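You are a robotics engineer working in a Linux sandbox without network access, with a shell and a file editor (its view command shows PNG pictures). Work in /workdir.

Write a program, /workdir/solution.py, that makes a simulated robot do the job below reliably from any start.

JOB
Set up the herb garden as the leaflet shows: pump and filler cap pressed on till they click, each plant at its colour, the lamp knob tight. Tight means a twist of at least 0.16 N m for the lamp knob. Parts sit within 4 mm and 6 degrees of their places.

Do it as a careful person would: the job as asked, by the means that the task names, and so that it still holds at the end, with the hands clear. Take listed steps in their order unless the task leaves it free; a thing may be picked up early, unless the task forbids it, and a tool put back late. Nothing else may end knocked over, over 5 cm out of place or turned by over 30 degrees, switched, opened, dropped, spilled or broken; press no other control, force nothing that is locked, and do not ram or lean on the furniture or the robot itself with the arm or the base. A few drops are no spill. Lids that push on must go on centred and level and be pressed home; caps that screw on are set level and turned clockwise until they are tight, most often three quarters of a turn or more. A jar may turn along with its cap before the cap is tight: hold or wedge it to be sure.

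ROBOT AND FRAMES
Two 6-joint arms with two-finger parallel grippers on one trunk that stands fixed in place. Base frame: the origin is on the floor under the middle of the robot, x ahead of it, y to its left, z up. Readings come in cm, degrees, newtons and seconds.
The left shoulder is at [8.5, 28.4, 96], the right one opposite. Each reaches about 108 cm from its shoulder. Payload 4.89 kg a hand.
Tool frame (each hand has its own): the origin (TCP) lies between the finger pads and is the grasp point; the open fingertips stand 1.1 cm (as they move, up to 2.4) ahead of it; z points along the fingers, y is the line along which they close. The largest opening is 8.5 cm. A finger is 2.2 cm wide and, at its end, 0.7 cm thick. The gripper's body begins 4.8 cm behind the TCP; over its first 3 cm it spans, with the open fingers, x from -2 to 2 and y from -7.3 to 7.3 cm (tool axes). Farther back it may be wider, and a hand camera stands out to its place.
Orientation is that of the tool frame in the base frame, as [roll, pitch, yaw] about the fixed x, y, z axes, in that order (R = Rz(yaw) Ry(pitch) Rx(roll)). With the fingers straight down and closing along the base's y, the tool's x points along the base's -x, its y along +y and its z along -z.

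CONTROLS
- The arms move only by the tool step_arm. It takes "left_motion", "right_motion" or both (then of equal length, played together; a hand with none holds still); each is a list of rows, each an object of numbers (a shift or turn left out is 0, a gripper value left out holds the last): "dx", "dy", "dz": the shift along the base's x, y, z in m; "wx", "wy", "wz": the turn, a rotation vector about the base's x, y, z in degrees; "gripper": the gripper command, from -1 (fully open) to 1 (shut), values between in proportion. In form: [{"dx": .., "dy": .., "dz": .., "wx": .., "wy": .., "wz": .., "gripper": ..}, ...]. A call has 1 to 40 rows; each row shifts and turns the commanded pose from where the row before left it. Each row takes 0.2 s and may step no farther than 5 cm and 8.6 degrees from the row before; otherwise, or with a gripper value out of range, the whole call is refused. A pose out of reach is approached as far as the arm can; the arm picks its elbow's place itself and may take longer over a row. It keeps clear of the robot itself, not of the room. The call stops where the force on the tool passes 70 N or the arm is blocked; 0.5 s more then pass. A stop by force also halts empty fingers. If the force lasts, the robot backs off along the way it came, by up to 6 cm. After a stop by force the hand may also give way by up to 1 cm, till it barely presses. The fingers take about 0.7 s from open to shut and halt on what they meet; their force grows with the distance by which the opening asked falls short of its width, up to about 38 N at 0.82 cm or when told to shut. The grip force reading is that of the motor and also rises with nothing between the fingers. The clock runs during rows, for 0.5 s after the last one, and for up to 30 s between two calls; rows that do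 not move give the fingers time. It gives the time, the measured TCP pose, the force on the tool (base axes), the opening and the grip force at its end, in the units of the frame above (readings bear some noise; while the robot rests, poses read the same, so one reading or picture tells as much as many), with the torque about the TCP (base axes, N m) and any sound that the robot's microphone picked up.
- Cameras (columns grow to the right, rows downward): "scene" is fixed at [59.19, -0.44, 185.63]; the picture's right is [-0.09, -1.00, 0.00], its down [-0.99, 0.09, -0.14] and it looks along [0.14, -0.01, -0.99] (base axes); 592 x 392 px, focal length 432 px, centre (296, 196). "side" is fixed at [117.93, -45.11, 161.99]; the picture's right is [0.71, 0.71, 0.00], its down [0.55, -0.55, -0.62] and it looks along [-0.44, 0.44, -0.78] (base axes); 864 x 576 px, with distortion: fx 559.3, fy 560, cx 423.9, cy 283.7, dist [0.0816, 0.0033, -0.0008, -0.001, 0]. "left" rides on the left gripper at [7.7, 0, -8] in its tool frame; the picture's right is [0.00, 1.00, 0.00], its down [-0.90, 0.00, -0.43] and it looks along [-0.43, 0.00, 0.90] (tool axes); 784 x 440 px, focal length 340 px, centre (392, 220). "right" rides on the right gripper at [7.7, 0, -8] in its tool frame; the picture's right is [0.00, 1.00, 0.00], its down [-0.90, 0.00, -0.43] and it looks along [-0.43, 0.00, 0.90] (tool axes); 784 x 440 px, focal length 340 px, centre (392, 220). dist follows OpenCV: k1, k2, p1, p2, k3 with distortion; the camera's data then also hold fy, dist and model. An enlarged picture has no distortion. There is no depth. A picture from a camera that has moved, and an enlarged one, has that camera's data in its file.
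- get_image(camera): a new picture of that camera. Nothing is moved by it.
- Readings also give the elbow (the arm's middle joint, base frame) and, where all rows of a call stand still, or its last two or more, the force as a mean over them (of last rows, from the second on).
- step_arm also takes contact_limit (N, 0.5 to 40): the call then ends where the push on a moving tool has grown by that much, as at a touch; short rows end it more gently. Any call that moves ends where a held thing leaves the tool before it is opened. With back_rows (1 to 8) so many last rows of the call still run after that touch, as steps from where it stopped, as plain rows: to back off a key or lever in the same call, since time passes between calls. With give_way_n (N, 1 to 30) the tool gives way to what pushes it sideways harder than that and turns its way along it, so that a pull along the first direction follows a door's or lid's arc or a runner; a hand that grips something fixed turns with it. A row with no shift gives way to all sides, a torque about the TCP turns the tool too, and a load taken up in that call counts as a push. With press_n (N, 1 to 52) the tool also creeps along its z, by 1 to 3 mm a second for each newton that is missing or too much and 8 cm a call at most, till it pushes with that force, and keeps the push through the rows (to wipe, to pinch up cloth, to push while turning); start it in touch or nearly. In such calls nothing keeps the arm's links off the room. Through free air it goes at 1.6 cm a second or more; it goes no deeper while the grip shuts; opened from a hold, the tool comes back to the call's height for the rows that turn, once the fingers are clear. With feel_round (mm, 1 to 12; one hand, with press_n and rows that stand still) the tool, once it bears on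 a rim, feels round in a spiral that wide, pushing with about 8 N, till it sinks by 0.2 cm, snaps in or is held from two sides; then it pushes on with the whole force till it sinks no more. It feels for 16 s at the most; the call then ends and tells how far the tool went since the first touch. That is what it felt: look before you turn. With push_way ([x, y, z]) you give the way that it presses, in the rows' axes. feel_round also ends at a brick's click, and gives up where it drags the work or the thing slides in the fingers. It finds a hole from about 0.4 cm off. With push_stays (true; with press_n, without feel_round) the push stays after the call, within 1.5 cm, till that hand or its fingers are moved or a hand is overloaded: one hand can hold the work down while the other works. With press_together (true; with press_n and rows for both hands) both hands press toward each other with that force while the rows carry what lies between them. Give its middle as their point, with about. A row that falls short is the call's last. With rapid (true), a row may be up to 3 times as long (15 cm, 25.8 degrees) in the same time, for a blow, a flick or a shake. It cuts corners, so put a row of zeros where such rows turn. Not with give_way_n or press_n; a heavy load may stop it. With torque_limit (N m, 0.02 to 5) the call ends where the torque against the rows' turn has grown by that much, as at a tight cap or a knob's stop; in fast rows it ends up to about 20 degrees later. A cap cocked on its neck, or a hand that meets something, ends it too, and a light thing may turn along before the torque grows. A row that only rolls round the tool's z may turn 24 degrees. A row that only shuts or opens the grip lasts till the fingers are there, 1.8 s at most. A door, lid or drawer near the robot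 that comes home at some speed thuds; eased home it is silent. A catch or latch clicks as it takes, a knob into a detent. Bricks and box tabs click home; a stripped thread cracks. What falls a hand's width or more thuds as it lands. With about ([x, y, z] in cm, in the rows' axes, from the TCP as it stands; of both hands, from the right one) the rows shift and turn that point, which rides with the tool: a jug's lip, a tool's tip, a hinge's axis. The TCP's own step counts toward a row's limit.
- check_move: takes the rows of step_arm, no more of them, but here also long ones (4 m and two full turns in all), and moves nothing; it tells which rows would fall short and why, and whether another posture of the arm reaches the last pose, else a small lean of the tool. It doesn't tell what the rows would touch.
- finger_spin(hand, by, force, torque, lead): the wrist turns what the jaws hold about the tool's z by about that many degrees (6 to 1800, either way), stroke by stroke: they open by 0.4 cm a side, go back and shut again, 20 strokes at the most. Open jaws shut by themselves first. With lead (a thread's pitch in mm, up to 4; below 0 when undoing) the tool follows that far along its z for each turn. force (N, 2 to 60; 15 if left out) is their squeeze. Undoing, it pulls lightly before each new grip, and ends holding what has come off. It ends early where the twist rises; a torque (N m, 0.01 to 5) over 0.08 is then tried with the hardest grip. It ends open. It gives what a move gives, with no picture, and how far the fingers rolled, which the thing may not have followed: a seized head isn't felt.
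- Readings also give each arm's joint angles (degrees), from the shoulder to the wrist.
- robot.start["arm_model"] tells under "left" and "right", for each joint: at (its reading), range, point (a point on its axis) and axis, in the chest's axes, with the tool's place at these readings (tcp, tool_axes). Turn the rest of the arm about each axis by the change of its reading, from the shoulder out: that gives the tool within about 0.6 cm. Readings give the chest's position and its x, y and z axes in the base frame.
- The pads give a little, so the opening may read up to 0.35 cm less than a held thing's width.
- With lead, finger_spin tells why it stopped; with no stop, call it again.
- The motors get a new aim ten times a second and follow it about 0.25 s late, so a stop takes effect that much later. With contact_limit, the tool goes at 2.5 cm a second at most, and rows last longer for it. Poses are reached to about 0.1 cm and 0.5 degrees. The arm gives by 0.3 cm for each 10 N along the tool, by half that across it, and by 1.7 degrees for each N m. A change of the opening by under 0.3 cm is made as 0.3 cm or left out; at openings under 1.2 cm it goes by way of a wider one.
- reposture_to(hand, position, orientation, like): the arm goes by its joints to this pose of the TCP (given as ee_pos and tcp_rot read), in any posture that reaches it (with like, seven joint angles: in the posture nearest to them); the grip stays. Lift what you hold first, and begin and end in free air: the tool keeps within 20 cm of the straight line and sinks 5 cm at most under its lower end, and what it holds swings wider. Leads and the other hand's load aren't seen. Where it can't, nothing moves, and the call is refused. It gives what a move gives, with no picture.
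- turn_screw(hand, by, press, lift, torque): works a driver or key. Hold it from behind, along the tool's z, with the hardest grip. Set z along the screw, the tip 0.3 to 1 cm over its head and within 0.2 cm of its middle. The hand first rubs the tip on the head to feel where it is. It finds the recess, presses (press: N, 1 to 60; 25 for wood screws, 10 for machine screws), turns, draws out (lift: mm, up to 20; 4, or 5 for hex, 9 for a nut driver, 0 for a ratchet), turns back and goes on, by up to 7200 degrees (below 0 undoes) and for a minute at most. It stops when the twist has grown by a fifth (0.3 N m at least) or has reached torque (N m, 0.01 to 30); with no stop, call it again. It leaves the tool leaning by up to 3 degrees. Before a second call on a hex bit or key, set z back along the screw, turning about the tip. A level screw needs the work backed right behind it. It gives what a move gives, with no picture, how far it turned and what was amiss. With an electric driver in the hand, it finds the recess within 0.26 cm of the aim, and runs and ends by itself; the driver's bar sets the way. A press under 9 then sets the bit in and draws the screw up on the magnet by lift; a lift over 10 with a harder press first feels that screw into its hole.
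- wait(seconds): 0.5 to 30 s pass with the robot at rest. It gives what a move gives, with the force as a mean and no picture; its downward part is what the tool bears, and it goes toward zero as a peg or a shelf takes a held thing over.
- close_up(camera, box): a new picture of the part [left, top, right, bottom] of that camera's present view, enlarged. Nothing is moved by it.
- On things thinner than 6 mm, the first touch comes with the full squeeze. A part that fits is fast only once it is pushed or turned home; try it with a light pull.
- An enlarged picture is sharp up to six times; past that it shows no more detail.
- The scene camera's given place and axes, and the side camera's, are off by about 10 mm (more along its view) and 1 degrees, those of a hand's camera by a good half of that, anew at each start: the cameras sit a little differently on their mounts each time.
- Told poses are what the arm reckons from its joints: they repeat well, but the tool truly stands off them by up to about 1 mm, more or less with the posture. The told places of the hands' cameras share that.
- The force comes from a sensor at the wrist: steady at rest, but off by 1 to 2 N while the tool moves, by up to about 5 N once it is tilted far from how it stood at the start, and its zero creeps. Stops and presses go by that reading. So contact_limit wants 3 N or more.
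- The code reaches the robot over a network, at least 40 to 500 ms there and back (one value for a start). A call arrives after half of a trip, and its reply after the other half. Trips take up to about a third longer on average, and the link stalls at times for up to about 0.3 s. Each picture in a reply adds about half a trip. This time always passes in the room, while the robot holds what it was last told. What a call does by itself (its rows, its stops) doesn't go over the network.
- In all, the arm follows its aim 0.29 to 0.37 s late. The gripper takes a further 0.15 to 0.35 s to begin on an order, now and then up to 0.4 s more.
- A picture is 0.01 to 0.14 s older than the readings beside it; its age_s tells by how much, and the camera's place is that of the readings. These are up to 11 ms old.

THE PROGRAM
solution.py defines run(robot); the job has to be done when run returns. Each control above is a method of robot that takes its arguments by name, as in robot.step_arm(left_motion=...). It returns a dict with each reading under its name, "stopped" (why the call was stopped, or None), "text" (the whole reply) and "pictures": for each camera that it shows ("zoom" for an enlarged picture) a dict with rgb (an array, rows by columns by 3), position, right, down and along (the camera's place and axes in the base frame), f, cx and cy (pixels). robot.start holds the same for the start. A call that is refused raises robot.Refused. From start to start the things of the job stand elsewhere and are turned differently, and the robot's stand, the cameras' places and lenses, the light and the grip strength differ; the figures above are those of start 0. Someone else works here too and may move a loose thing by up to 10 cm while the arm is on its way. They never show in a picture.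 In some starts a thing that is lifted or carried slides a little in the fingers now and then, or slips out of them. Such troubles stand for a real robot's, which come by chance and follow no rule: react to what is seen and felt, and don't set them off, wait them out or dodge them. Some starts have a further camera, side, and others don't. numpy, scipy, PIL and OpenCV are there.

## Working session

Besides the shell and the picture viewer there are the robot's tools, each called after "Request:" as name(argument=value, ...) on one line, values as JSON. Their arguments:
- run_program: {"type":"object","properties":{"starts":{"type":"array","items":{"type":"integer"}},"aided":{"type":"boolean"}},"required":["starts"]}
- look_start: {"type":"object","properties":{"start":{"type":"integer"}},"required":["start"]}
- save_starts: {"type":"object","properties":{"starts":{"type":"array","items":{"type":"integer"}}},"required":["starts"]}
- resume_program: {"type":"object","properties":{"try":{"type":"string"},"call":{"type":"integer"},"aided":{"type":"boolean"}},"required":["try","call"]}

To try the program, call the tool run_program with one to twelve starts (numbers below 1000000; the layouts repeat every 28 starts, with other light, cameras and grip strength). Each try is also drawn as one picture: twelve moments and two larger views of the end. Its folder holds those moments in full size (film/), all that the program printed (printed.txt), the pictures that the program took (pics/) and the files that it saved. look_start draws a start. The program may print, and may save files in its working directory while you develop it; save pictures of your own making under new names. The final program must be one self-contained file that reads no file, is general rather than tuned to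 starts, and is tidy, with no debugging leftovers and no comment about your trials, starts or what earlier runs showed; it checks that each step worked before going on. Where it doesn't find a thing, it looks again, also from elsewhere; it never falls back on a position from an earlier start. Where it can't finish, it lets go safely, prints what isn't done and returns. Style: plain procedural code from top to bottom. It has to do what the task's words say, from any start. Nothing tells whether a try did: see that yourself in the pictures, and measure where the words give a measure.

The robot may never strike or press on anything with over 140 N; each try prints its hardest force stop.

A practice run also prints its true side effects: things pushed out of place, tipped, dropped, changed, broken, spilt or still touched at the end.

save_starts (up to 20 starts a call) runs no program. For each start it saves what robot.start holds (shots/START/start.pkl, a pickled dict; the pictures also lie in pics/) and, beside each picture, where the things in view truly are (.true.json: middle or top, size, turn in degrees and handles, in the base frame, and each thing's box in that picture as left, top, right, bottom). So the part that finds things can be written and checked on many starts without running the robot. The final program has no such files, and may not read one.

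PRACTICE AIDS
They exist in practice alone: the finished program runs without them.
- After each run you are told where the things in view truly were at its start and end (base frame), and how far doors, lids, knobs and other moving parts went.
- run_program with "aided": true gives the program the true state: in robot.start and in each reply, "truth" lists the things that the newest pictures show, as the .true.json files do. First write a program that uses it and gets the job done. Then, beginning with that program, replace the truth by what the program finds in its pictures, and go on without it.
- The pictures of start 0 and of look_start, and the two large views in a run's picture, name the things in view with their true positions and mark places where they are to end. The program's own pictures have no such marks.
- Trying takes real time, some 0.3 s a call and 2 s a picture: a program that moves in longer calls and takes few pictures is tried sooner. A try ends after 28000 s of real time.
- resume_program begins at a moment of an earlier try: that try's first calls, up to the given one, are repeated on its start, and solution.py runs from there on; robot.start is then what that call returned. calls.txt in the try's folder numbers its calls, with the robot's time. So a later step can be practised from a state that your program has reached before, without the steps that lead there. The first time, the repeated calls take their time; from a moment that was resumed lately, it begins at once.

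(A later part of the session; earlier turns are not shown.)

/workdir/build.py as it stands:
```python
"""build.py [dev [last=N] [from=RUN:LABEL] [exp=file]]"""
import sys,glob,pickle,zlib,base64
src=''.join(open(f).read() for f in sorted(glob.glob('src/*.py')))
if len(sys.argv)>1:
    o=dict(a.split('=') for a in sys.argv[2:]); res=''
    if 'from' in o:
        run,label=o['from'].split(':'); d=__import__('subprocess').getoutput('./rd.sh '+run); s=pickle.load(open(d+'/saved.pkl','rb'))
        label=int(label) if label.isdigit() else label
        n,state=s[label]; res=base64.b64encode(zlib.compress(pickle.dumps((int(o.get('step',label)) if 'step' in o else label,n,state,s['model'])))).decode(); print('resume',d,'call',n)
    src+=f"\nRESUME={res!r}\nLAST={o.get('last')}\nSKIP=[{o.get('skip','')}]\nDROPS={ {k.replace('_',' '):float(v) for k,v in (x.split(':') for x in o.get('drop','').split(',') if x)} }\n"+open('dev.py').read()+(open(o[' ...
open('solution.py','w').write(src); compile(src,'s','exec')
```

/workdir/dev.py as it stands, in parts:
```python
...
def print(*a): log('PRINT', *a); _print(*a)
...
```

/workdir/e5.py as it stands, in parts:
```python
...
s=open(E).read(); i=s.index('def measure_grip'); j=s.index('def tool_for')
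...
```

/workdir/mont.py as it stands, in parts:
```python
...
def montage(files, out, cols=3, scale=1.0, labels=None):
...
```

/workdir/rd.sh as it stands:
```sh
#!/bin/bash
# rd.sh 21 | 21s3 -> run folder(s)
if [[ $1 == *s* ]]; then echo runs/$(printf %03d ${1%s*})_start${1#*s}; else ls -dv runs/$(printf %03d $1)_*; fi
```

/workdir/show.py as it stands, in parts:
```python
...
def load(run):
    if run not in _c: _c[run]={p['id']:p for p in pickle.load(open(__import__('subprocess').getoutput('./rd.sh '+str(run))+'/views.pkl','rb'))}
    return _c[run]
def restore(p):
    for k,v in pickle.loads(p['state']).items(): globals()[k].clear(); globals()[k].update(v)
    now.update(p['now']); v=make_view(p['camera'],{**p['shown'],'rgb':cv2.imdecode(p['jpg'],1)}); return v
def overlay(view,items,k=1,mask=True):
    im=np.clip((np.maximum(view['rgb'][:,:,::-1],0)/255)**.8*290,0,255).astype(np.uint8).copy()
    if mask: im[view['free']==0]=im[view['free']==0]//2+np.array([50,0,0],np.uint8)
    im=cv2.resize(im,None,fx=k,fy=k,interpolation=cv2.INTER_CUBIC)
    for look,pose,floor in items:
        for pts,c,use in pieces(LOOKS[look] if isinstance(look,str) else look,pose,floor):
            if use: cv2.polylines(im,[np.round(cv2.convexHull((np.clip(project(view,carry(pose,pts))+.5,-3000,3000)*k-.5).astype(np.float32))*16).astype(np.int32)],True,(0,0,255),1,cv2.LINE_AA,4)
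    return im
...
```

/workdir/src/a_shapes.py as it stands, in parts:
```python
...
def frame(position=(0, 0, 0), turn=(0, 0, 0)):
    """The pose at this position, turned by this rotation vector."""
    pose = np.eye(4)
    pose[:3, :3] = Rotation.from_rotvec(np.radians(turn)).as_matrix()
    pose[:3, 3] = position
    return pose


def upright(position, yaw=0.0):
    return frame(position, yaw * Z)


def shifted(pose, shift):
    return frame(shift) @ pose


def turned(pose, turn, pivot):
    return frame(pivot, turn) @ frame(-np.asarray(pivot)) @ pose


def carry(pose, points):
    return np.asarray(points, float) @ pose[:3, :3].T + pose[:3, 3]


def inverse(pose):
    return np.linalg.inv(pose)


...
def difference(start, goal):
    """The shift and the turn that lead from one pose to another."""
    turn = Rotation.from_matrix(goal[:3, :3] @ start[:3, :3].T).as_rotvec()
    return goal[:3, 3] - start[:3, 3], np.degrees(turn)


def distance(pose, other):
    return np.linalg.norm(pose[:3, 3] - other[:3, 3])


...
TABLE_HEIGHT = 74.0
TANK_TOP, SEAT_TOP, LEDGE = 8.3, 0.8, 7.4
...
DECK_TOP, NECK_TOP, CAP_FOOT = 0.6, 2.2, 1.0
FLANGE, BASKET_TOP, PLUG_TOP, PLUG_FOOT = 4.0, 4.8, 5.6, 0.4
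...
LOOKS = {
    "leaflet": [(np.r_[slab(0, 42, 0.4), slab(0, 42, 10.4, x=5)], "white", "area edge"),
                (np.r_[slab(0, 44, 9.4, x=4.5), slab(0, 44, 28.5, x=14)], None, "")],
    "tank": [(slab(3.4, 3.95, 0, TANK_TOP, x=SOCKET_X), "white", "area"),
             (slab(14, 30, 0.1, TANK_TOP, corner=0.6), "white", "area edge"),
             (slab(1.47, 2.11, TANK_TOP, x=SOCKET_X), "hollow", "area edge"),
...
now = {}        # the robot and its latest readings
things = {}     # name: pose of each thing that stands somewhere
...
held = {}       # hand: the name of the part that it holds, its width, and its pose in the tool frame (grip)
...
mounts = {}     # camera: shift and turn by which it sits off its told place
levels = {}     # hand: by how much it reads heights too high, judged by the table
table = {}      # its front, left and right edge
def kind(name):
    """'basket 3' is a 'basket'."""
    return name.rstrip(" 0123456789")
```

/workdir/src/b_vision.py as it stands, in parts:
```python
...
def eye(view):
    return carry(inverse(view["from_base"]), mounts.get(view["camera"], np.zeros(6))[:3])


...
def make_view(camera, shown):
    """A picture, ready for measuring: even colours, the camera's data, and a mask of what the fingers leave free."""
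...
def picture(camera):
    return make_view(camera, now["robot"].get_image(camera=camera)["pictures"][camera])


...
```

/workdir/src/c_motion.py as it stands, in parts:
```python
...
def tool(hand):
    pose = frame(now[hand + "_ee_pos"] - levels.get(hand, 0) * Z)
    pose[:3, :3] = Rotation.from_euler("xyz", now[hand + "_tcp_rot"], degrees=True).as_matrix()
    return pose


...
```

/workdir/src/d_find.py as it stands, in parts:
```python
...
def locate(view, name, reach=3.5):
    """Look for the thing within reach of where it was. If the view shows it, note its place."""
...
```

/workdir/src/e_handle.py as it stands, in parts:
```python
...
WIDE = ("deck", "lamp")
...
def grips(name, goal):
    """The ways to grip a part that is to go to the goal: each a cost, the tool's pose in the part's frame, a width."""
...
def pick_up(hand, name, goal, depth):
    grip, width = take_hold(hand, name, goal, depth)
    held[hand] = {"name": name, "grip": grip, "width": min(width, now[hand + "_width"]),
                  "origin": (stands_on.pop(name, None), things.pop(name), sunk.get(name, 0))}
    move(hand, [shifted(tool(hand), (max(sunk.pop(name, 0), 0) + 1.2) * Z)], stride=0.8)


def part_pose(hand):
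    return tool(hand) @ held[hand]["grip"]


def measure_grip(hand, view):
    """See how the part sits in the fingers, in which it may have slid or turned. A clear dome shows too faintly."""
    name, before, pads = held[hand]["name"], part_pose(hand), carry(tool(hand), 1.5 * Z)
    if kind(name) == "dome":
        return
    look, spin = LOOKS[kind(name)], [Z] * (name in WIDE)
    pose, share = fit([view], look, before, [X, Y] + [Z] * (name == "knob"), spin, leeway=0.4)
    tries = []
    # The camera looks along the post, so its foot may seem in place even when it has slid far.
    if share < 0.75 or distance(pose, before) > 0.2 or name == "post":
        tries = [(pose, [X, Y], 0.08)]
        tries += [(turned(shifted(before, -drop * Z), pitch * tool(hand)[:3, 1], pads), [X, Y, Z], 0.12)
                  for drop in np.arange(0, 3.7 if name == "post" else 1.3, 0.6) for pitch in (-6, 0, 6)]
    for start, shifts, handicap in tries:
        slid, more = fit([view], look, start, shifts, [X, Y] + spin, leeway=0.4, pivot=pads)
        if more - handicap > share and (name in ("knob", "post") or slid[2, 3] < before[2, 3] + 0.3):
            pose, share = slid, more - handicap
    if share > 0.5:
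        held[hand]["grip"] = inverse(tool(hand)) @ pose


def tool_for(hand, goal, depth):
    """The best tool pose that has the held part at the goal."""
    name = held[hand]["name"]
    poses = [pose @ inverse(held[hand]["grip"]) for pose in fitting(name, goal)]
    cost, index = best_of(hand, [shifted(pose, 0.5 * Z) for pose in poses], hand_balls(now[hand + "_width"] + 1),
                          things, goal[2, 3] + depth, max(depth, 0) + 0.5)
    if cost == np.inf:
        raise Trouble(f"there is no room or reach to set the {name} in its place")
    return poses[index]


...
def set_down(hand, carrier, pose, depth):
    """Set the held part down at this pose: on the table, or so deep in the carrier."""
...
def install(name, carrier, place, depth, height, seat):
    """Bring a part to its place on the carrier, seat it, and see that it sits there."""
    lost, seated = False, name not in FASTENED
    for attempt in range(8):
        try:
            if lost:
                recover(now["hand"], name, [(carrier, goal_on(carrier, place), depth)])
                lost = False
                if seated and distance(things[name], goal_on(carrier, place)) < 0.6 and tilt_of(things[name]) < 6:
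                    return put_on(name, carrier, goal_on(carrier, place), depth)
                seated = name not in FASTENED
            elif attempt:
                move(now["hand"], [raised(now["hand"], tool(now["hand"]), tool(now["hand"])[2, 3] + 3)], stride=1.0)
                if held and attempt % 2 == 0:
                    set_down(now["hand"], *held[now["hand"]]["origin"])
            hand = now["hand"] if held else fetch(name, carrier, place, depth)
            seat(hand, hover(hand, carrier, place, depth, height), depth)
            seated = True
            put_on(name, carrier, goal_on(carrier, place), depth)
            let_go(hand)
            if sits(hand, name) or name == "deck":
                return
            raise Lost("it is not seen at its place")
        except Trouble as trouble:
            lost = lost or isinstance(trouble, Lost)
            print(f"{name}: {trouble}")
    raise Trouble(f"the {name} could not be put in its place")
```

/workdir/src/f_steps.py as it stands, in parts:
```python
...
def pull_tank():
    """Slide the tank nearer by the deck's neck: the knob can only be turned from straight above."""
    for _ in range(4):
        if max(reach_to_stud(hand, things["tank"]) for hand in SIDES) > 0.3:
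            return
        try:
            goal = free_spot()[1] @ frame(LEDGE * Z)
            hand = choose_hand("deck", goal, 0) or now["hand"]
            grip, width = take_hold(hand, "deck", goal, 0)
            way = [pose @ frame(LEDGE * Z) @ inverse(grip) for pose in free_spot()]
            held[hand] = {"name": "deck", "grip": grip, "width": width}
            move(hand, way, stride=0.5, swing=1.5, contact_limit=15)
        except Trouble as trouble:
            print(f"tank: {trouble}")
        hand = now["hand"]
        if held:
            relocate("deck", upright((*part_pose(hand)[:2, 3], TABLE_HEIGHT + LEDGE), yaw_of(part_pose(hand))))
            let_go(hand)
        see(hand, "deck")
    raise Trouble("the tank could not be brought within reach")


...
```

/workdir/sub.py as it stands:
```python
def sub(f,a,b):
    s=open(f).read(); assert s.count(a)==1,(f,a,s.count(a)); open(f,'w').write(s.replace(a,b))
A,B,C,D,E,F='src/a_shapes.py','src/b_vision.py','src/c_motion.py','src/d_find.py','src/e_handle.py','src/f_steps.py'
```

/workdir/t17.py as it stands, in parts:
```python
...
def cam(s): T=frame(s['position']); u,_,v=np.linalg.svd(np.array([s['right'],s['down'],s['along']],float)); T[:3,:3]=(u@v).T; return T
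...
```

```bash
cd /workdir && cat src/d_find.py
```

```text
# ---------------------------------------------------------------- finding things

ON_THE_TABLE = ["deck", "tank", "basket rack", "plant rack", "block", "lamp", "leaflet", "cap", "pump", "knob",
                "dome 1", "dome 2"]
TOPS = {"basket rack": BASKET_RACK_TOP, "plant rack": PLANT_RACK_TOP, "deck": DECK_TOP, "tank": 0.3, "lamp": 1.4}
LEAST_SCORES = {"dome": 0.7, "tank": 0.3, "leaflet": 0.55, "post": np.inf}
LEAST_SHARES = {"post": 0.55, "basil": np.inf}


def riders(name):
    """All that stands on or in this thing."""
    return [rider for other in stands_on if stands_on[other] == name for rider in [other] + riders(other)]


def carriers(name):
    """The things under this one, from the lowest up, and the thing itself."""
    return (carriers(stands_on[name]) if name in stands_on else []) + [name]


def others_than(name):
    return [other for other in things if name not in carriers(other)]


def relocate(name, pose):
    change = pose @ inverse(things[name])
    for other in [name] + riders(name):
        things[other] = change @ things[other]


def put_on(name, carrier, pose, depth):
    """Note that the thing stands at this pose, so deep in the carrier or, with none, on the table."""
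    things[name], stands_on[name], sunk[name] = pose, carrier, depth
    if not carrier:
        del stands_on[name]


def floor_of(name):
    """The height of the surface round the thing."""
    return things[name][2, 3] + sunk.get(name, 0)


def resting(name, spot):
    """The poses in which a part may rest on this spot, upright or fallen over."""
    return [frame(spot + height * Z, tilt * Y) @ frame(turn=roll * Z)
            for tilt, roll, height in [(0, 0, 0)] + RESTS.get(kind(name), [])]


def middle_of(name, pose):
    return outline(name, pose).mean(axis=0)


def spins(name, pose, limit=180):
    """The pose, turned to all the yaws within the limit that make a difference for this thing."""
    limit = min(limit, 180 if 40 < tilt_of(pose) < 140 else PERIODS.get(kind(name), 0) / 2)
    pivot = middle_of(name, pose) if fallen(pose) else pose[:3, 3]
    return [turned(pose, yaw * Z, pivot) for yaw in np.linspace(-limit, limit, 2 * int(np.ceil(limit / 5)) + 1)]


def ground_of(name):
    return None if name in stands_on or name == "deck" else "wood"


def in_sight(view, name):
    """The share of the thing that lies in the free part of the view."""
    pixels = project(view, outline(name, things[name])).astype(np.float32)
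    return cv2.remap(view["free"], pixels[None], None, cv2.INTER_NEAREST).mean()


def view_of(view, name, everything=False):
    """The view without what may hide the thing or be taken for it, or without everything else that is known."""
    def away(other):
        return np.hypot(*(things[other][:3, 3] - eye(view))[:2])

    others = [other for other in things if other not in carriers(name) and things[other][2, 3] + 6 > floor_of(name)]
    return without(view, [other for other in others if everything or other in riders(name) or away(other) < away(name)])


def locate(view, name, reach=3.5):
    """Look for the thing within reach of where it was. If the view shows it, note its place."""
    look, floor, before, clear = LOOKS[kind(name)], floor_of(name), things[name], view_of(view, name)
    turns = [Z] * (kind(name) in PERIODS and name != "post" or fallen(before))
    if name == "lamp" and name in stands_on:
        turns.append(before[:3, 1])
    pose, share = fit([clear], look, before, [X, Y], turns, floor)
    # The lamp's slots fit about as well one slot aside, so a loose lamp is always searched for by its whole shape.
    loose_lamp = name == "lamp" and name not in stands_on
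    if loose_lamp or share < (0.6 if fallen(before) else LEAST_SHARES.get(kind(name), 0.8)):
        poses = spins(name, before, 180 if reach > 5 or kind(name) == "basil" and not fallen(before) else 10)
        score, pose = search(view_of(view, name, reach > 5), look, poses, (reach, reach), floor, ground_of(name))[0]
        pose, share = fit([clear], look, pose, [X, Y], turns, floor)
        if share < (0.7 if score < LEAST_SCORES.get(kind(name), 0.35) else 0.3 * (view["camera"] in mounts)):
            return False
    relocate(name, pose)
    return True


def look_around(hand):
    """Take a picture and bring up to date the places of the things on the table that it shows well."""
    view = picture(hand)
    for name in list(things):
        if name not in stands_on and name != "leaflet" and not fallen(things[name]):
            if distance(things[name], tool(hand)) < 45 and in_sight(view, name) > 0.8 and not locate(view, name):
                locate(view, name, 13)
    return view


def look_at(hand, point, length, yaw=0):
    """Bring the hand's camera over the point: leaned, turned less or farther off where reach and room demand it."""
    for more, share, lean, turn in itertools.product((0, 8, 16), (1, 0.6, 0.3), range(0, 50, 5), (0, 20, 40)):
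        pose = viewpoint(point, length + more, share * yaw + turn * SIDES[hand], lean)
        if slack(hand, pose) > 0.5 and clearance(hand, [pose], hand_balls(now[hand + "_width"]), things)[0] > 2:
            if route(hand, pose):
                return travel(hand, pose)
    raise Trouble(f"the {hand} camera cannot be brought over the place")


def lookouts():
    """Views of the table from one place after another: first the scene camera's, then those of the hands."""
    for hand in SIDES:
        park(hand)
    yield picture("scene")
    for hand in SIDES:
        for x, y in ((72, 10), (72, 35), (90, 35), (90, 10)):
            look_at(hand, np.array([x, SIDES[hand] * y, TABLE_HEIGHT]), 40)
            yield picture(hand)


def search_table(view, name, rests=1):
    """The place on the table, if any, where the view shows the thing best, in the first so many ways of resting."""
    look = LOOKS["full rack" if name == "basket rack" and name not in things else kind(name)]
    view, found = without(view, others_than(name)), []
    for pose in resting(name, np.array([105 if name == "leaflet" else 90, 0, TABLE_HEIGHT]))[:rests]:
        poses = spins(name, pose, 20 if name == "leaflet" else 180)
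        found += search(view, look, poses, (35, 60), TABLE_HEIGHT, None if name == "deck" else "wood", count=3)
    found = [(score, pose) for score, pose in found if pose[0, 3] > table["front"] - 3]
    score, pose = max(found, key=lambda entry: entry[0], default=(0, None))
    return pose if score > min(LEAST_SCORES.get(kind(name), 0.35), 0.7) else None


def find(hand, name, view):
    """Find the thing in this view, or else from farther off and from other sides, or else all over the table."""
    loose = name not in stands_on and not fallen(things[name])
    if locate(view, name) or loose and locate(view, name, 13):
        return view
    for yaw in (0, 50, -50):
        look_at(hand, middle_of(name, things[name]), 32, yaw)
        view = picture(hand)
        if locate(view, name) or loose and locate(view, name, 15):
            return view
    if kind(name) in RESTS:
        raise Lost("it is not where it was")
    for view in lookouts():
        pose = search_table(view, name)
        if pose is not None:
            look_at(hand, pose[:3, 3], 35)
            relocate(name, shifted(things[name], (pose - things[name])[:3, 3] * (1, 1, 0)))
            view = picture(hand)
            if locate(view, name, 15):
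                return view
    raise Trouble(f"the {name} was not found")


def support_at(point):
    """The highest thing on whose top a part may lie at this point, or None for the table."""
    for name in sorted(set(TOPS) & set(things), key=lambda name: -things[name][2, 3] - TOPS[name]):
        local, body = carry(inverse(things[name]), point)[:2], outline(name, np.eye(4))[:, :2]
        if np.all(local > body.min(axis=0)) and np.all(local < body.max(axis=0)):
            return name
    return None


def refined(views, name, pose):
    """The pose fitted to the views, first as it rests and then freely, each time with how well it then agrees."""
    look, floor, buried = LOOKS[kind(name)], floor_of(name), max(sunk[name], 0)
    things[name] = pose
    views = [view_of(view, name) for view in views]
    for shifts, turns, handicap in (([X, Y], [Z], 0.0), ([X, Y, Z], [X, Y, Z], 0.2)):
        pose, share = fit(views, look, pose, shifts, turns, floor, 0.8, middle_of(name, pose))
        if -1 < outline(name, pose)[:, 2].min() - floor + buried < 1.5 + buried:
            scores = sorted(search(view, look, [pose], (0, 0), floor)[0][0] for view in views)
            # A cap has the same outline either way up, so the rim inside it counts for more.
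            bonus = 0.35 * (name == "cap" and tilt_of(pose) > 135)
            yield share + np.mean(scores[1:]) + bonus - handicap, pose


def guesses(views, name, spot, homes):
    """The ways in which a part may lie near the spot, fitted to the views: each a merit, carrier, pose and depth."""
    look, options = LOOKS[kind(name)], [(*home, True) for home in homes]
    for support in {support_at(point) for radius in (0, 5, 10, 15) for point in spot + disc(radius, 0)} - {name}:
        level = things[support][2, 3] + TOPS[support] if support else TABLE_HEIGHT
        options += [(support, pose, level - pose[2, 3], False) for pose in resting(name, np.r_[spot[:2], level])]
    for carrier, start, depth, at_home in options:
        put_on(name, carrier, shifted(start, (spot - middle_of(name, start)) * (1, 1, 0)), depth)
        floor, poses = floor_of(name), spins(name, things[name])
        found = [entry for view in views
                 for entry in search(view_of(view, name, True), look, poses, (14, 14), floor, count=2)]
        under = [support_at(middle_of(name, pose)) for _, pose in found]
        found = [entry for entry, support in zip(found, under) if support == carrier or at_home and support]
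        for rough in [pose for _, pose in sorted(found, key=lambda entry: -entry[0])[:3]] + [start] * at_home:
            yield from ((merit, carrier, pose, floor - pose[2, 3]) for merit, pose in refined(views, name, rough))


def find_fallen(hand, name, spot, homes):
    """Look for a part near the spot: in one of its homes, or on the table or on top of something, any way up."""
    views = []
    for yaw in (-95, 0, 95):
        look_at(hand, spot + 3 * Z, 30, yaw)
        views.append(look_around(hand))
    merit, *place = max(guesses(views, name, spot, homes), key=lambda entry: entry[0], default=(0, *homes[0]))
    put_on(name, *place)
    now["just found"] = name if merit > 0.95 else None
    return merit > 0.95


def measure_table(view):
    corner = np.array([40, -90, TABLE_HEIGHT])
    rgb, valid = top_view(view, corner, (200, 360), 2)
    wood = cv2.morphologyEx((likeness(rgb, "wood") * valid > 0.5).astype(np.uint8), cv2.MORPH_OPEN, np.ones((5, 5)))
    _, labels, stats, _ = cv2.connectedComponentsWithStats(wood)
    top = labels == 1 + np.argmax(stats[1:, cv2.CC_STAT_AREA])
    rows, columns = top[top.any(axis=1)], top.T[top.any(axis=0)]
    table["front"] = corner[0] + np.percentile(np.argmax(columns, axis=1), 25) / 2
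    table["right"] = corner[1] + np.percentile(np.argmax(rows, axis=1), 40) / 2
    table["left"] = corner[1] + (359 - np.percentile(np.argmax(rows[:, ::-1], axis=1), 25)) / 2


def calibrate(hand):
    """Find how the hand's camera sits on its mount, from views of the deck's rings from several sides."""
    for _ in range(3):
        look_at(hand, things["deck"][:3, 3], 38)
        views = [picture(hand)]
        find(hand, "deck", views[0])
        for yaw, lean, length in [(30, 20, 34), (80, 0, 32), (120, -10, 32), (0, -10, 28), (-40, 0, 30)]:
            pose = viewpoint(things["deck"][:3, 3], length, -SIDES[hand] * yaw, lean)
            if slack(hand, pose) > 0.5 and clearance(hand, [pose], hand_balls(now[hand + "_width"]), things)[0] > 3:
                travel(hand, pose)
                views.append(picture(hand))
        pose, share = fit(views, LOOKS["deck"], things["deck"], [X, Y, Z], [Z], leeway=1.2, with_mount=True)
        if share > 0.9:
            levels[hand] = pose[2, 3] - TABLE_HEIGHT
            things["deck"] = shifted(pose, -levels[hand] * Z)
            return
        del mounts[hand]
    raise Trouble(f"the {hand} camera could not be calibrated")


def name_plants(hand):
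    """Tell the plants in the rack apart by the colour of what grows on their plugs."""
    amounts = np.zeros((len(RACK_HOLES), 2))
    for yaw in (-25, 25):
        look_at(hand, things["plant rack"][:3, 3] + 6 * Z, 28, yaw)
        view = picture(hand)
        find(hand, "plant rack", view)
        for hole, (x, y) in enumerate(RACK_HOLES):
            crown = np.zeros_like(view["free"])
            fill(crown, project(view, carry(things["plant rack"], disc(1.5, 7.5, 9.5, x=x, y=y))))
            amounts[hole] += [likeness(view["rgb"], colour)[crown > 0].mean() for colour in ("purple", "green")]
    amounts = np.sqrt(amounts / amounts.max(axis=0))
    costs = np.c_[-amounts, np.zeros(len(amounts))].repeat(2, axis=1)
    for hole, index in zip(*linear_sum_assignment(costs)):
        name = f"{('basil', 'rosemary', 'seed plug')[index // 2]} {index % 2 + 1}"
        pose = things["plant rack"] @ frame((*RACK_HOLES[hole], HOLDER_FLOOR))
        put_on(name, "plant rack", pose, PLANT_RACK_TOP - HOLDER_FLOOR)
    for name in riders("plant rack"):
        locate(view, name, 1)


def survey():
    """Find all the parts, first roughly with the scene camera, then with the hands' cameras."""
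    for hand in SIDES:
        move(hand, [shifted(tool(hand), max(104 - tool(hand)[2, 3], 0) * Z)])
    for view in lookouts():
        if not table:
            measure_table(view)
        for name in ON_THE_TABLE:
            pose = None if name in things else search_table(view, name)
            if pose is not None:
                things[name] = pose
        if len(things) == len(ON_THE_TABLE):
            break
    else:
        raise Trouble("not found: " + ", ".join(name for name in ON_THE_TABLE if name not in things))
    for number, (x, y) in enumerate(RACK_HOLES, 1):
        pose = things["basket rack"] @ frame((x, y, BASKET_RACK_TOP - FLANGE))
        put_on(f"basket {number}", "basket rack", pose, FLANGE)
    put_on("post", "block", things["block"] @ frame(HOLDER_FLOOR * Z), BLOCK_TOP - HOLDER_FLOOR)
    rough = dict(things)
    for hand in SIDES:
        calibrate(hand)
        for name in ["basket rack"] if hand == "left" else ["lamp", "cap", "tank"]:
            look_at(hand, things[name][:3, 3], 38)
            look_around(hand)
        if hand == "left":
            name_plants(hand)
    drift = np.median([things[name][:3, 3] - rough[name][:3, 3] for name in ON_THE_TABLE if name != "leaflet"], axis=0)
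    things["leaflet"] = shifted(things["leaflet"], drift)
    table.update(front=table["front"] + drift[0], left=table["left"] + drift[1], right=table["right"] + drift[1])
```

```bash
cd /workdir && cat show.py | head -70; grep -n '"basket"' src/a_shapes.py; sed -n '/^LOOKS/,/^}/p' src/a_shapes.py | grep -n -A4 basket; ls -d runs/03[3-9]* | tr '\n' ' '; cat t21.py; cat t20.py
```

```text
"""show.py RUN id id ... [cols=3] [scale=.8] [crop=l,t,r,b] [plain=1] -> v/a.png"""
import sys,glob,pickle
exec(''.join(open(f).read() for f in sorted(glob.glob('src/*.py'))))
from mont import montage
_c={}
def load(run):
    if run not in _c: _c[run]={p['id']:p for p in pickle.load(open(__import__('subprocess').getoutput('./rd.sh '+str(run))+'/views.pkl','rb'))}
    return _c[run]
def restore(p):
    for k,v in pickle.loads(p['state']).items(): globals()[k].clear(); globals()[k].update(v)
    now.update(p['now']); v=make_view(p['camera'],{**p['shown'],'rgb':cv2.imdecode(p['jpg'],1)}); return v
def overlay(view,items,k=1,mask=True):
    im=np.clip((np.maximum(view['rgb'][:,:,::-1],0)/255)**.8*290,0,255).astype(np.uint8).copy()
    if mask: im[view['free']==0]=im[view['free']==0]//2+np.array([50,0,0],np.uint8)
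    im=cv2.resize(im,None,fx=k,fy=k,interpolation=cv2.INTER_CUBIC)
    for look,pose,floor in items:
        for pts,c,use in pieces(LOOKS[look] if isinstance(look,str) else look,pose,floor):
            if use: cv2.polylines(im,[np.round(cv2.convexHull((np.clip(project(view,carry(pose,pts))+.5,-3000,3000)*k-.5).astype(np.float32))*16).astype(np.int32)],True,(0,0,255),1,cv2.LINE_AA,4)
    return im
if __name__=='__main__':
    o=dict(a.split('=') for a in sys.argv[2:] if '=' in a); ids=[a for a in sys.argv[2:] if '=' not in a]; ims=[]
    k=int(o.get('k',1))
    for i in ids:
        run,j=i.split(':') if ':' in i else (sys.argv[1],i)
        p=load(run)[min(load(run),key=lambda k:abs(k-int(j)))]; v=restore(p); im=overlay(v,[] if 'plain' in o else [d for d in p['drawn'] if d[0] in LOOKS],k,'plain' not in o)
        if 'crop' in o: l,t,r,b=[int(x)*k for x in o['crop'].split(',')]; im=im[t:b,l:r]
        ims.append(im)
    montage(ims,o.get('out','v/a.png'),int(o.get('cols',3)),float(o.get('scale',.7)),ids)
152:    "basket": [(np.r_[disc(1.05, 0), disc(1.5, FLANGE)], "white", "area/area edge"),
172:                                             for x, y in RACK_HOLES for points, colour, use in LOOKS["basket"][1:]]
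180:RESTS = {"pump": [(90, 0, 1.8)], "cap": [(180, 0, 1.47), (90, 0, 1.83)], "basket": [(79.4, 0, 1.03), (180, 0, 4.8)],
195:    "basket": [(0, 0, 0, 0, 1.4, 0, FLANGE), (0, 0, 0, 0, 1.8, FLANGE, BASKET_TOP)],
12:    "basket rack": [(slab(12.35, 18.93, 0, BASKET_RACK_TOP, corner=0.6), "rack", "edge"),
13-                    (slab(12.35, 18.93, BASKET_RACK_TOP, corner=0.6), "rack", "area")]
14-    + [(disc(1.9, BASKET_RACK_TOP, BASKET_RACK_TOP + 0.8, x=x, y=y), None, "") for x, y in RACK_HOLES],
15-    "plant rack": [(slab(12.35, 18.93, 0, PLANT_RACK_TOP, corner=0.6), "rack", "edge"),
16-                   (slab(12.35, 18.93, PLANT_RACK_TOP, corner=0.6), "rack", "area")]
--
23:    "basket": [(np.r_[disc(1.05, 0), disc(1.5, FLANGE)], "white", "area/area edge"),
24-               (disc(1.8, FLANGE, BASKET_TOP), "white", "area edge"),
25-               (disc(1.3, BASKET_TOP), None, "")],
26-    "seed plug": PLUG,
27-    "basil": PLUG + [(carry(upright(height * Z, yaw), LEAF * size), "purple", "area")
--
42:LOOKS["full rack"] = LOOKS["basket rack"] + [(points + (x, y, HOLDER_FLOOR), colour, use)
43:                                             for x, y in RACK_HOLES for points, colour, use in LOOKS["basket"][1:]]
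44-
45-# The turn after which a thing looks the same again. Things that are not listed are round.
46:PERIODS = {"leaflet": 180, "tank": 180, "deck": 180, "basket rack": 180, "plant rack": 180, "block": 90, "post": 180,
47-           "lamp": 360, "basil": 180}
48-KEYED = ("deck", "post", "lamp")
49-
50-# How a part that has fallen over may lie: its tilt, its roll, and the height of its origin.
51:RESTS = {"pump": [(90, 0, 1.8)], "cap": [(180, 0, 1.47), (90, 0, 1.83)], "basket": [(79.4, 0, 1.03), (180, 0, 4.8)],
52-         "seed plug": [(88, 0, 0.9)], "rosemary": [(88, 0, 0.9)], "basil": [(85, 45, 0.8), (85, 135, 0.8)],
53-         "dome": [(180, 0, 3.7), (90, 0, 2.17)], "post": [(90, 0, 0.71), (90, 90, 1.0)], "knob": [(90, 0, 1.38)]}
54-
55-# The room that a part takes: boxes as middle x, y, half depth, half width, added radius, foot and top.
--
61:    "basket rack": [(0, 0, 6.2, 9.5, 0, 0, BASKET_RACK_TOP)],
62-    "plant rack": [(0, 0, 6.2, 9.5, 0, 0, PLANT_RACK_TOP)],
63-    "block": [(0, 0, 2.8, 2.8, 0.6, 0, BLOCK_TOP)],
64-    "pump": [(0, 0, 0, 0, 1.8, 0, 3.35), (0, 0, 0, 0, 0.4, 3.35, 4.35)],
65-    "cap": [(0, 0, 0, 0, 1.83, 0, 1.5)],
66:    "basket": [(0, 0, 0, 0, 1.4, 0, FLANGE), (0, 0, 0, 0, 1.8, FLANGE, BASKET_TOP)],
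67-    "seed plug": [(0, 0, 0, 0, 1.1, 0, PLUG_TOP)],
68-    "basil": [(0, 0, 0, 0, 1.1, 0, PLUG_TOP), (0, 0, 0, 0, 1.8, 7.2, 8.8)],
69-    "rosemary": [(0, 0, 0, 0, 1.1, 0, PLUG_TOP), (0, 0, 0, 0, 0.9, PLUG_TOP, 10.6)],
70-    "dome": [(0, 0, 0, 0, 2.2, 0, 3.7)],
runs/033_start11 runs/033_start12 runs/033_start13 runs/033_start28 runs/033_start30 runs/033_start33 runs/034_start29 runs/034_start30 runs/034_start31 runs/034_start32 runs/034_start34 runs/034_start35 runs/034_start36 runs/034_start37 runs/034_start38 runs/034_start39 runs/034_start40 runs/034_start41 runs/035_start14 runs/035_start15 runs/035_start16 runs/035_start17 runs/035_start18 runs/035_start19 runs/035_start20 runs/036_start21 runs/036_start22 runs/036_start23 runs/036_start24 runs/036_start25 runs/036_start26 runs/036_start27 runs/037_start24 runs/038_start24 runs/039_start42 runs/039_start43 runs/039_start44 runs/039_start45 runs/039_start46 runs/039_start47 runs/039_start48 exec(open('show.py').read().split("if __name__")[0])
import re
n=0
for d in sorted(glob.glob('runs/03[234]*'))[int(sys.argv[1])::2]:
    run=d[6:8]+'s'+d.split('start')[1]; log=open(d+'/log.txt').read()
    for i,p in load(run).items():
        st=pickle.loads(p['state']); h=p['camera']
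        if h in st['held'] and re.search(r'\[%d \d+\]   grip'%i,log) and kind(st['held'][h]['name'])!='dome':
            v=restore(p); b=part_pose(h); measure_grip(h,v); s,t=difference(b,part_pose(h)); n+=1
            hi=re.search(r'high by (\S+)',log[log.index('[%d '%i):])
            if abs(s[2])>.25: print(run,i,held[h]['name'],np.round(s,2),np.round(t,0),'touch',hi and hi.group(1))
    _c.pop(run)
print(n,'cases')
exec(open('show.py').read().split("if __name__")[0])
import collections
R=collections.defaultdict(list); N=collections.Counter()
for run in ('34s29','34s31','34s36','34s39','33s13'):
    seen=set()
    for i,p in load(run).items():
        st=pickle.loads(p['state']); h=p['camera']; n=st['held'].get(h,{}).get('name')
        if not n or kind(n) in seen or kind(n) in('dome','post'): continue
        seen.add(kind(n)); v=restore(p); g=held[h]['grip']; measure_grip(h,v); ref=part_pose(h)
        R[kind(n),'none'].append(abs(difference(tool(h)@g,ref)[0][2]))
        for drop,pitch in ((.5,0),(1,0),(.6,5),(1,-6)):
            held[h]['grip']=inverse(tool(h))@shifted(turned(tool(h)@g,pitch*tool(h)[:3,1],carry(tool(h),1.5*Z)),drop*Z)
            measure_grip(h,v); d=difference(ref,part_pose(h))[0]; R[kind(n),'xy'].append(np.hypot(*d[:2])); R[kind(n),'z'].append(abs(d[2]))
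    _c.pop(run)
for k in sorted({k for k,_ in R}): print('%-10s'%k,'unslid dz max %.2f'%max(R[k,'none']),'| slid xy',np.round(np.percentile(R[k,'xy'],[50,80,100]),2),'z',np.round(np.percentile(R[k,'z'],[50,80,100]),2))
```

```bash
cd /workdir && ls runs/039_start48/pics | grep png | head -20 | tr '\n' ' '; cat > t22.py <<'E'
exec(open('t17.py').read().split("def foreign")[0])
def clean_views(run,hand,ids,ref='34s31'):
    p=next(p for p in load(ref).values() if p['camera']==hand); restore(p)
    T=frame(now[hand+'_ee_pos']); T[:3,:3]=tool(hand)[:3,:3]; rel=inverse(cam(p['shown']))@T
    for d in (things,stands_on,sunk,held,gains,mounts,levels): d.clear()
    def get(i,width=8.5):
        f=f'runs/{run}/pics/{i:03d}_{hand}'; j=json.load(open(f+'.json')); T=cam(j)@rel
        now[hand+'_ee_pos']=T[:3,3]; now[hand+'_tcp_rot']=Rotation.from_matrix(T[:3,:3]).as_euler('xyz',degrees=True); now[hand+'_width']=width
        return make_view(hand,{**j,'rgb':cv2.imread(f+'.png')[:,:,::-1]})
    return get
def calib(get,hand,ids,xy,yaw):
    views=[get(i) for i in ids]; things['deck']=upright((*xy,TABLE_HEIGHT),yaw); locate(views[0],'deck')
    pose,share=fit(views,LOOKS['deck'],things['deck'],[X,Y,Z],[Z],leeway=1.2,with_mount=True); levels[hand]=pose[2,3]-TABLE_HEIGHT
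    print('calib',share,np.round(mounts[hand],2),round(levels[hand],2))
if __name__=='__main__':
    ids=sorted(int(f[-12:-9]) for f in glob.glob('runs/039_start48/pics/*_left.png'))[1:7]; print(ids)
    get=clean_views('039_start48','left',ids); calib(get,'left',ids,(70.2,4.8),-4)
    _fit=fit
    def fit(*a,**k):
        r=_fit(*a,**k); print('   %.2f'%r[1],*[np.round(x,2) for x in difference(p0,r[0])]); return r
    ims=[]
    for i in (188,203):
        v=get(i,3.5); g=grips('basket 5' if things.setdefault('basket 5',np.eye(4)) is not None else 0,np.eye(4))[0][1]; del things['basket 5']
        held['left']={'name':'basket 5','grip':inverse(g),'width':3.5}; p0=part_pose('left'); print(i,np.round(p0[:3,3],2))
        measure_grip('left',v); print('  now:',*[np.round(x,2) for x in difference(p0,part_pose('left'))])
        ims+=[overlay(v,[('basket',p0,0)],3)[600:1200,850:1350],overlay(v,[('basket',part_pose('left'),0)],3)[600:1200,850:1350]]
    montage(ims,'v/a.png',4,.75,['nominal','result']*2)
E
python3 t22.py
```

```text
000_left.png 000_right.png 000_scene.png 000_side.png 006_scene.png 009_left.png 011_left.png 014_left.png 016_left.png 019_left.png 021_left.png 024_left.png 026_left.png 029_left.png 033_right.png 036_right.png 038_right.png 041_right.png 043_right.png 046_right.png [9, 11, 14, 16, 19, 21]
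calib 1.0 [ 1.26 -0.71  0.05 -0.2  -0.19 -0.51] 0.11
188 [77.41  3.81 83.86]
   1.00 [0.07 0.   0.  ] [0. 0. 0.]
  now: [0.07 0.   0.  ] [ 0. -0.  0.]
203 [70.12  4.   83.97]
   0.93 [ 0.14 -0.    0.  ] [0. 0. 0.]
  now: [ 0.14 -0.    0.  ] [0. 0. 0.]
```

```bash
cd /workdir && cat > t23.py <<'E'
exec(open('t22.py').read().rsplit("if __name__",1)[0])
ids=[9, 11, 14, 16, 19, 21]
get=clean_views('039_start48','left',ids); calib(get,'left',ids,(70.2,4.8),-4)
table.update(front=60,left=60,right=-40)
for w in (3.45,3.6):
  v=get(203,w); things['basket 5']=np.eye(4); g=grips('basket 5',np.eye(4))[0][1]; things.clear()
  for dx in (-.3,-.2,-.1,0,.1,.2,.3):
    for dz in (-.1,0,.1):
        held['left']={'name':'basket 5','grip':inverse(g),'width':3.5}; p0=part_pose('left')
        held['left']['grip']=inverse(tool('left'))@shifted(p0,dx*X+dz*Z)
        measure_grip('left',v); s,t=difference(p0,part_pose('left'))
        try: tool_for('left',upright((70.3,3.9,TABLE_HEIGHT+LEDGE+DECK_TOP-FLANGE)),FLANGE); ok=''
        except Trouble: ok='NO ROOM'
        if ok or abs(s[2]-dz)>.05 or abs(s[0]-.14)>.06: print(w,dx,dz,np.round(s,2),np.round(t,0),ok)
E
python3 t23.py
```

```text
calib 1.0 [ 1.26 -0.71  0.05 -0.2  -0.19 -0.51] 0.11Traceback (most recent call last):
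  File "/workdir/t23.py", line 12, in <module>
    try: tool_for('left',upright((70.3,3.9,TABLE_HEIGHT+LEDGE+DECK_TOP-FLANGE)),FLANGE); ok=''
         ~~~~~~~~^^^^^^^^^^^^^^^^^^^^^^^^^^^^^^^^^^^^^^^^^^^^^^^^^^^^^^^^^^^^^^^^^^^^^^
  File "<string>", line 1147, in tool_for
  File "<string>", line 1012, in best_of
  File "<string>", line 1012, in <genexpr>
  File "<string>", line 566, in slack
  File "<string>", line 556, in wrist_joints
  File "<string>", line 551, in arm_base
KeyError: 'chest position'
```

```bash
cd /workdir && ls shots | head -30 | tr '\n' ' '; sed -i "s/^table.update.*/table.update(front=60,left=60,right=-40); import types; S=pickle.load(open('shots\/0\/start.pkl','rb')); now.update({'chest position':S['chest position'],'robot':types.SimpleNamespace(start=S)})/" t23.py; python3 t23.py
```

```text
0 1 10 11 12 13 2 3 4 5 6 7 8 9 calib 1.0 [ 1.26 -0.71  0.05 -0.2  -0.19 -0.51] 0.11
3.45 -0.3 -0.1 [ 0.14 -0.    0.05] [-0. -1.  0.] 
3.45 -0.3 0.1 [0.04 0.03 0.1 ] [0. 0. 0.] 
3.45 -0.2 -0.1 [0.07 0.02 0.07] [ 0.  0. -0.] 
3.45 -0.2 0.1 [0.04 0.03 0.1 ] [0. 0. 0.] 
3.45 -0.1 -0.1 [0.09 0.   0.06] [-0. -0. -0.] 
3.45 0 -0.1 [0.07 0.01 0.08] [-0. -0. -0.] 
3.45 0.1 -0.1 [ 0.26 -0.02 -0.1 ] [0. 0. 0.] 
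3.45 0.1 0 [-0.13  1.02  0.25] [15. 11.  0.] NO ROOM
3.45 0.2 -0.1 [0.1  1.03 0.11] [15.  9.  0.] NO ROOM
3.45 0.2 0 [0.11 0.01 0.06] [-0. -0.  0.] 
3.45 0.3 -0.1 [0.1  0.02 0.05] [ 0. -0. -0.] 
3.45 0.3 0 [0.11 0.02 0.05] [ 0. -0.  0.] 
3.6 -0.3 -0.1 [0.09 0.   0.07] [-0. -0.  0.] 
3.6 -0.3 0.1 [0.04 0.03 0.1 ] [0. 0. 0.] 
3.6 -0.2 -0.1 [0.05 0.01 0.09] [-0.  0. -0.] 
3.6 -0.2 0.1 [0.04 0.03 0.1 ] [0. 0. 0.] 
3.6 -0.1 -0.1 [0.03 0.01 0.09] [-0.  0. -0.] 
3.6 -0.1 0.1 [0.04 0.03 0.1 ] [0. 0. 0.] 
3.6 0 -0.1 [0.03 0.01 0.09] [-0.  0. -0.] 
3.6 0 0.1 [0.04 0.03 0.1 ] [0. 0. 0.] 
3.6 0.1 -0.1 [ 0.26 -0.02 -0.1 ] [0. 0. 0.] 
3.6 0.1 0.1 [0.04 0.03 0.1 ] [0. 0. 0.] 
3.6 0.2 -0.1 [0.08 0.01 0.07] [-0. -0.  0.] 
3.6 0.2 0 [0.09 0.   0.07] [-0. -0.  0.] 
3.6 0.2 0.1 [0.04 0.03 0.1 ] [0. 0. 0.] 
3.6 0.3 -0.1 [0.06 0.01 0.08] [-0. -0. -0.] 
3.6 0.3 0 [0.06 0.01 0.08] [-0.  0.  0.] 
3.6 0.3 0.1 [0.04 0.03 0.1 ] [0. 0. 0.] 
```

```bash
cd /workdir && cat > p.py <<'E'
from sub import *
sub(E,'''    held[hand] = {"name": name, "grip": grip, "width": min(width, now[hand + "_width"]),
''','''    held[hand] = {"name": name, "grip": grip, "first grip": grip, "width": min(width, now[hand + "_width"]),
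''')
old=open(E).read(); a=old.index('def measure_grip'); b=old.index('def tool_for')
sub(E,old[a:b],'''def measure_grip(hand, view):
    """See how the part sits in the fingers: it may have slid or turned along the pads. A dome shows too faintly."""
    name, across, pads = held[hand]["name"], tool(hand)[:3, 1], carry(tool(hand), 1.5 * Z)
    if kind(name) == "dome":
        return
    look, spin, taken = LOOKS[kind(name)], [Z] * (name in WIDE), tool(hand) @ held[hand]["first grip"]
    pose, share = fit([view], look, taken, [X, Y] + [Z] * (name == "knob"), spin, leeway=0.4)
    tries = []
    # The camera looks along the post, so its foot may seem in place even when it has slid far.
    if share < 0.75 or distance(pose, taken) > 0.2 or name == "post":
        tries = [(pose, [X, Y], 0.08), (part_pose(hand), [X, Y, Z], 0.12)]
        tries += [(turned(shifted(taken, -drop * Z), pitch * across, pads), [X, Y, Z], 0.12)
                  for drop in np.arange(0, 3.7 if name == "post" else 1.3, 0.6) for pitch in (-6, 0, 6)]
    for start, shifts, handicap in tries:
        slid, more = fit([view], look, start, shifts, [across] + spin, leeway=0.4, pivot=pads)
        way = carry(slid @ inverse(taken), pads) - pads
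        if more - handicap > share and abs(way @ across) < 0.5 and (name in ("knob", "post") or way[2] < 0.3):
            pose, share = slid, more - handicap
    if share > 0.5:
        held[hand]["grip"] = inverse(tool(hand)) @ pose


''')
sub(E,'''                if held and attempt % 2 == 0:
                    set_down(now["hand"], *held[now["hand"]]["origin"])
''','''                if held:
                    measure_grip(now["hand"], picture(now["hand"]))
                if held and attempt % 2 == 0:
                    set_down(now["hand"], *held[now["hand"]]["origin"])
''')
E
python3 p.py; grep -n "measure_grip" build.py dev*.py 2>/dev/null | head
python3 - <<'E'
import re
s=open('show.py').read()
s=s.replace("    now.update(p['now']);","    for h in held: held[h].setdefault('first grip',held[h]['grip'])\n    now.update(p['now']);")
open('show.py','w').write(s)
s=open('t23.py').read().replace("        measure_grip(","        held['left']['first grip']=held['left']['grip']; measure_grip(").replace("abs(s[2]-dz)>.05 or abs(s[0]-.14)>.06","abs(s[2])>.15 or abs(s[0]-.1)>.1 or abs(t).max()>2")
open('t23.py','w').write(s)
s=open('t20.py').read().replace("            measure_grip(h,v); d=","            held[h]['first grip']=held[h]['grip']; measure_grip(h,v); d=")
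open('t20.py','w').write(s)
E
(python3 t21.py 0 > o0.txt 2>&1 & python3 t21.py 1 > o1.txt 2>&1 & python3 t20.py > o2.txt 2>&1 & python3 t23.py; python3 t17.py | grep now; wait); cat o0.txt o1.txt o2.txt
```

```text
dev.py:57:_wrap('measure_grip', lambda r, h, v: log('  grip', r_(held[h]['grip'][:3, 3]), 'part', P_(part_pose(h))))
calib 1.0 [ 1.26 -0.71  0.05 -0.2  -0.19 -0.51] 0.11
3.45 0.1 -0.1 [ 0.26 -0.02 -0.1 ] [0. 0. 0.] 
3.45 0.3 0.1 [ 0.3 -0.   0.1] [0. 0. 0.] 
3.6 0.1 -0.1 [ 0.26 -0.02 -0.1 ] [0. 0. 0.] 
  now: [-0.04  0.05 -0.  ] [ 0.  0. -0.]
  now: [ 2.19  0.06 -0.84] [  0.28 -11.05   0.07]
32s1 238 rosemary 1 [0.17 0.08 0.3 ] [ 0. -3.  0.] touch 0.70
196 cases
32s9 70 deck [ 0.    0.11 -0.4 ] [0. 0. 0.] touch -0.02
33s12 311 post [-0.53  0.04  0.68] [ 0.  3. -0.] touch 0.41
34s32 319 post [-0.17  0.08 -1.24] [0. 0. 0.] touch 1.32
34s37 192 basil 1 [0.19 0.08 0.3 ] [ 1. -6. -0.] touch 0.15
209 cases
basil      unslid dz max 0.15 | slid xy [0.42 0.61 0.88] z [0.51 0.98 1.07]
basket     unslid dz max 0.00 | slid xy [0.15 0.2  0.25] z [0.04 0.07 0.1 ]
cap        unslid dz max 0.00 | slid xy [0.09 0.12 0.13] z [0.11 0.16 0.19]
deck       unslid dz max 0.00 | slid xy [0.   0.02 0.03] z [0.01 0.04 0.06]
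knob       unslid dz max 0.12 | slid xy [0.01 0.03 0.11] z [0.01 0.02 0.13]
lamp       unslid dz max 0.23 | slid xy [0.01 0.01 0.02] z [0.07 0.1  0.13]
pump       unslid dz max 0.00 | slid xy [0.02 0.06 0.06] z [0.03 0.04 0.06]
rosemary   unslid dz max 0.02 | slid xy [0.24 0.4  0.55] z [0.5  1.   1.09]
seed plug  unslid dz max 0.00 | slid xy [0.08 0.11 0.42] z [0.06 0.19 1.  ]
```

```bash
cd /workdir && python3 t17.py; grep -n -m3 -A3 '^\[70 ' runs/032_start9/log.txt | cut -c1-200
```

```text
359_right [ 8.096e+01 -6.000e-02  8.455e+01]
  0.87 -2.1 4 [ 1.36 -0.08 -2.16] [-0.44 -6.02 -0.03]
  0.84 -2.1 -4 [ 1.29 -0.07 -2.06] [-0.42 -5.52  0.03]
  0.82 -2.1 8 [ 1.29 -0.07 -2.06] [-0.41 -5.58 -0.06]
  0.82 -2.1 -8 [ 1.33 -0.07 -2.11] [-0.44 -5.93  0.07]
  now: [-0.04  0.05 -0.  ] [ 0.  0. -0.]
366_right [108.27 -33.03  80.27]
  0.95 -1.4 4 [ 1.75 -0.02 -1.04] [-0.24 -8.28 -0.04]
  0.93 -1.4 8 [ 1.75 -0.02 -1.04] [-0.23 -8.24 -0.08]
  0.86 -0.7 -8 [ 1.68 -0.01 -0.96] [-0.22 -7.54  0.08]
  0.86 -0.7 -4 [ 1.68 -0.01 -0.96] [-0.21 -7.53  0.04]
  now: [ 2.19  0.06 -0.84] [  0.28 -11.05   0.07]
124:[70 140]     TRUTH planting deck [88.2, 3.5, 85.0] -89.0 tilt 0
125:[70 140]     fit deck  (87.82 3.29 84.24 y0.5 t0.0) q0.22 d -0.40 -0.12 0.00
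126:[70 141]     fit deck  (88.22 3.52 83.84 y1.1 t0.1) q1.00 d 0.40 0.23 -0.40
127-[70 141]   grip 0.17 0.00 3.65 part (88.22 3.52 83.84 y1.1 t0.1)
128-[71 142]   . 3 l 88.11 3.44 86.77 y-14.4 l4.2 F -0.3 0.2 -1.3 M -0.03 -0.05 0.01 w 2.89  
129-[72 144]   . 19 l 88.16 3.44 85.25 y-14.4 l4.2 F 0.5 0.1 0.1 M 0.04 -0.02 0.06 w 2.89 {'contact_limit': 4} stopped in row 17 (left hand): the force on the tool changed by as much as was asked; the
```

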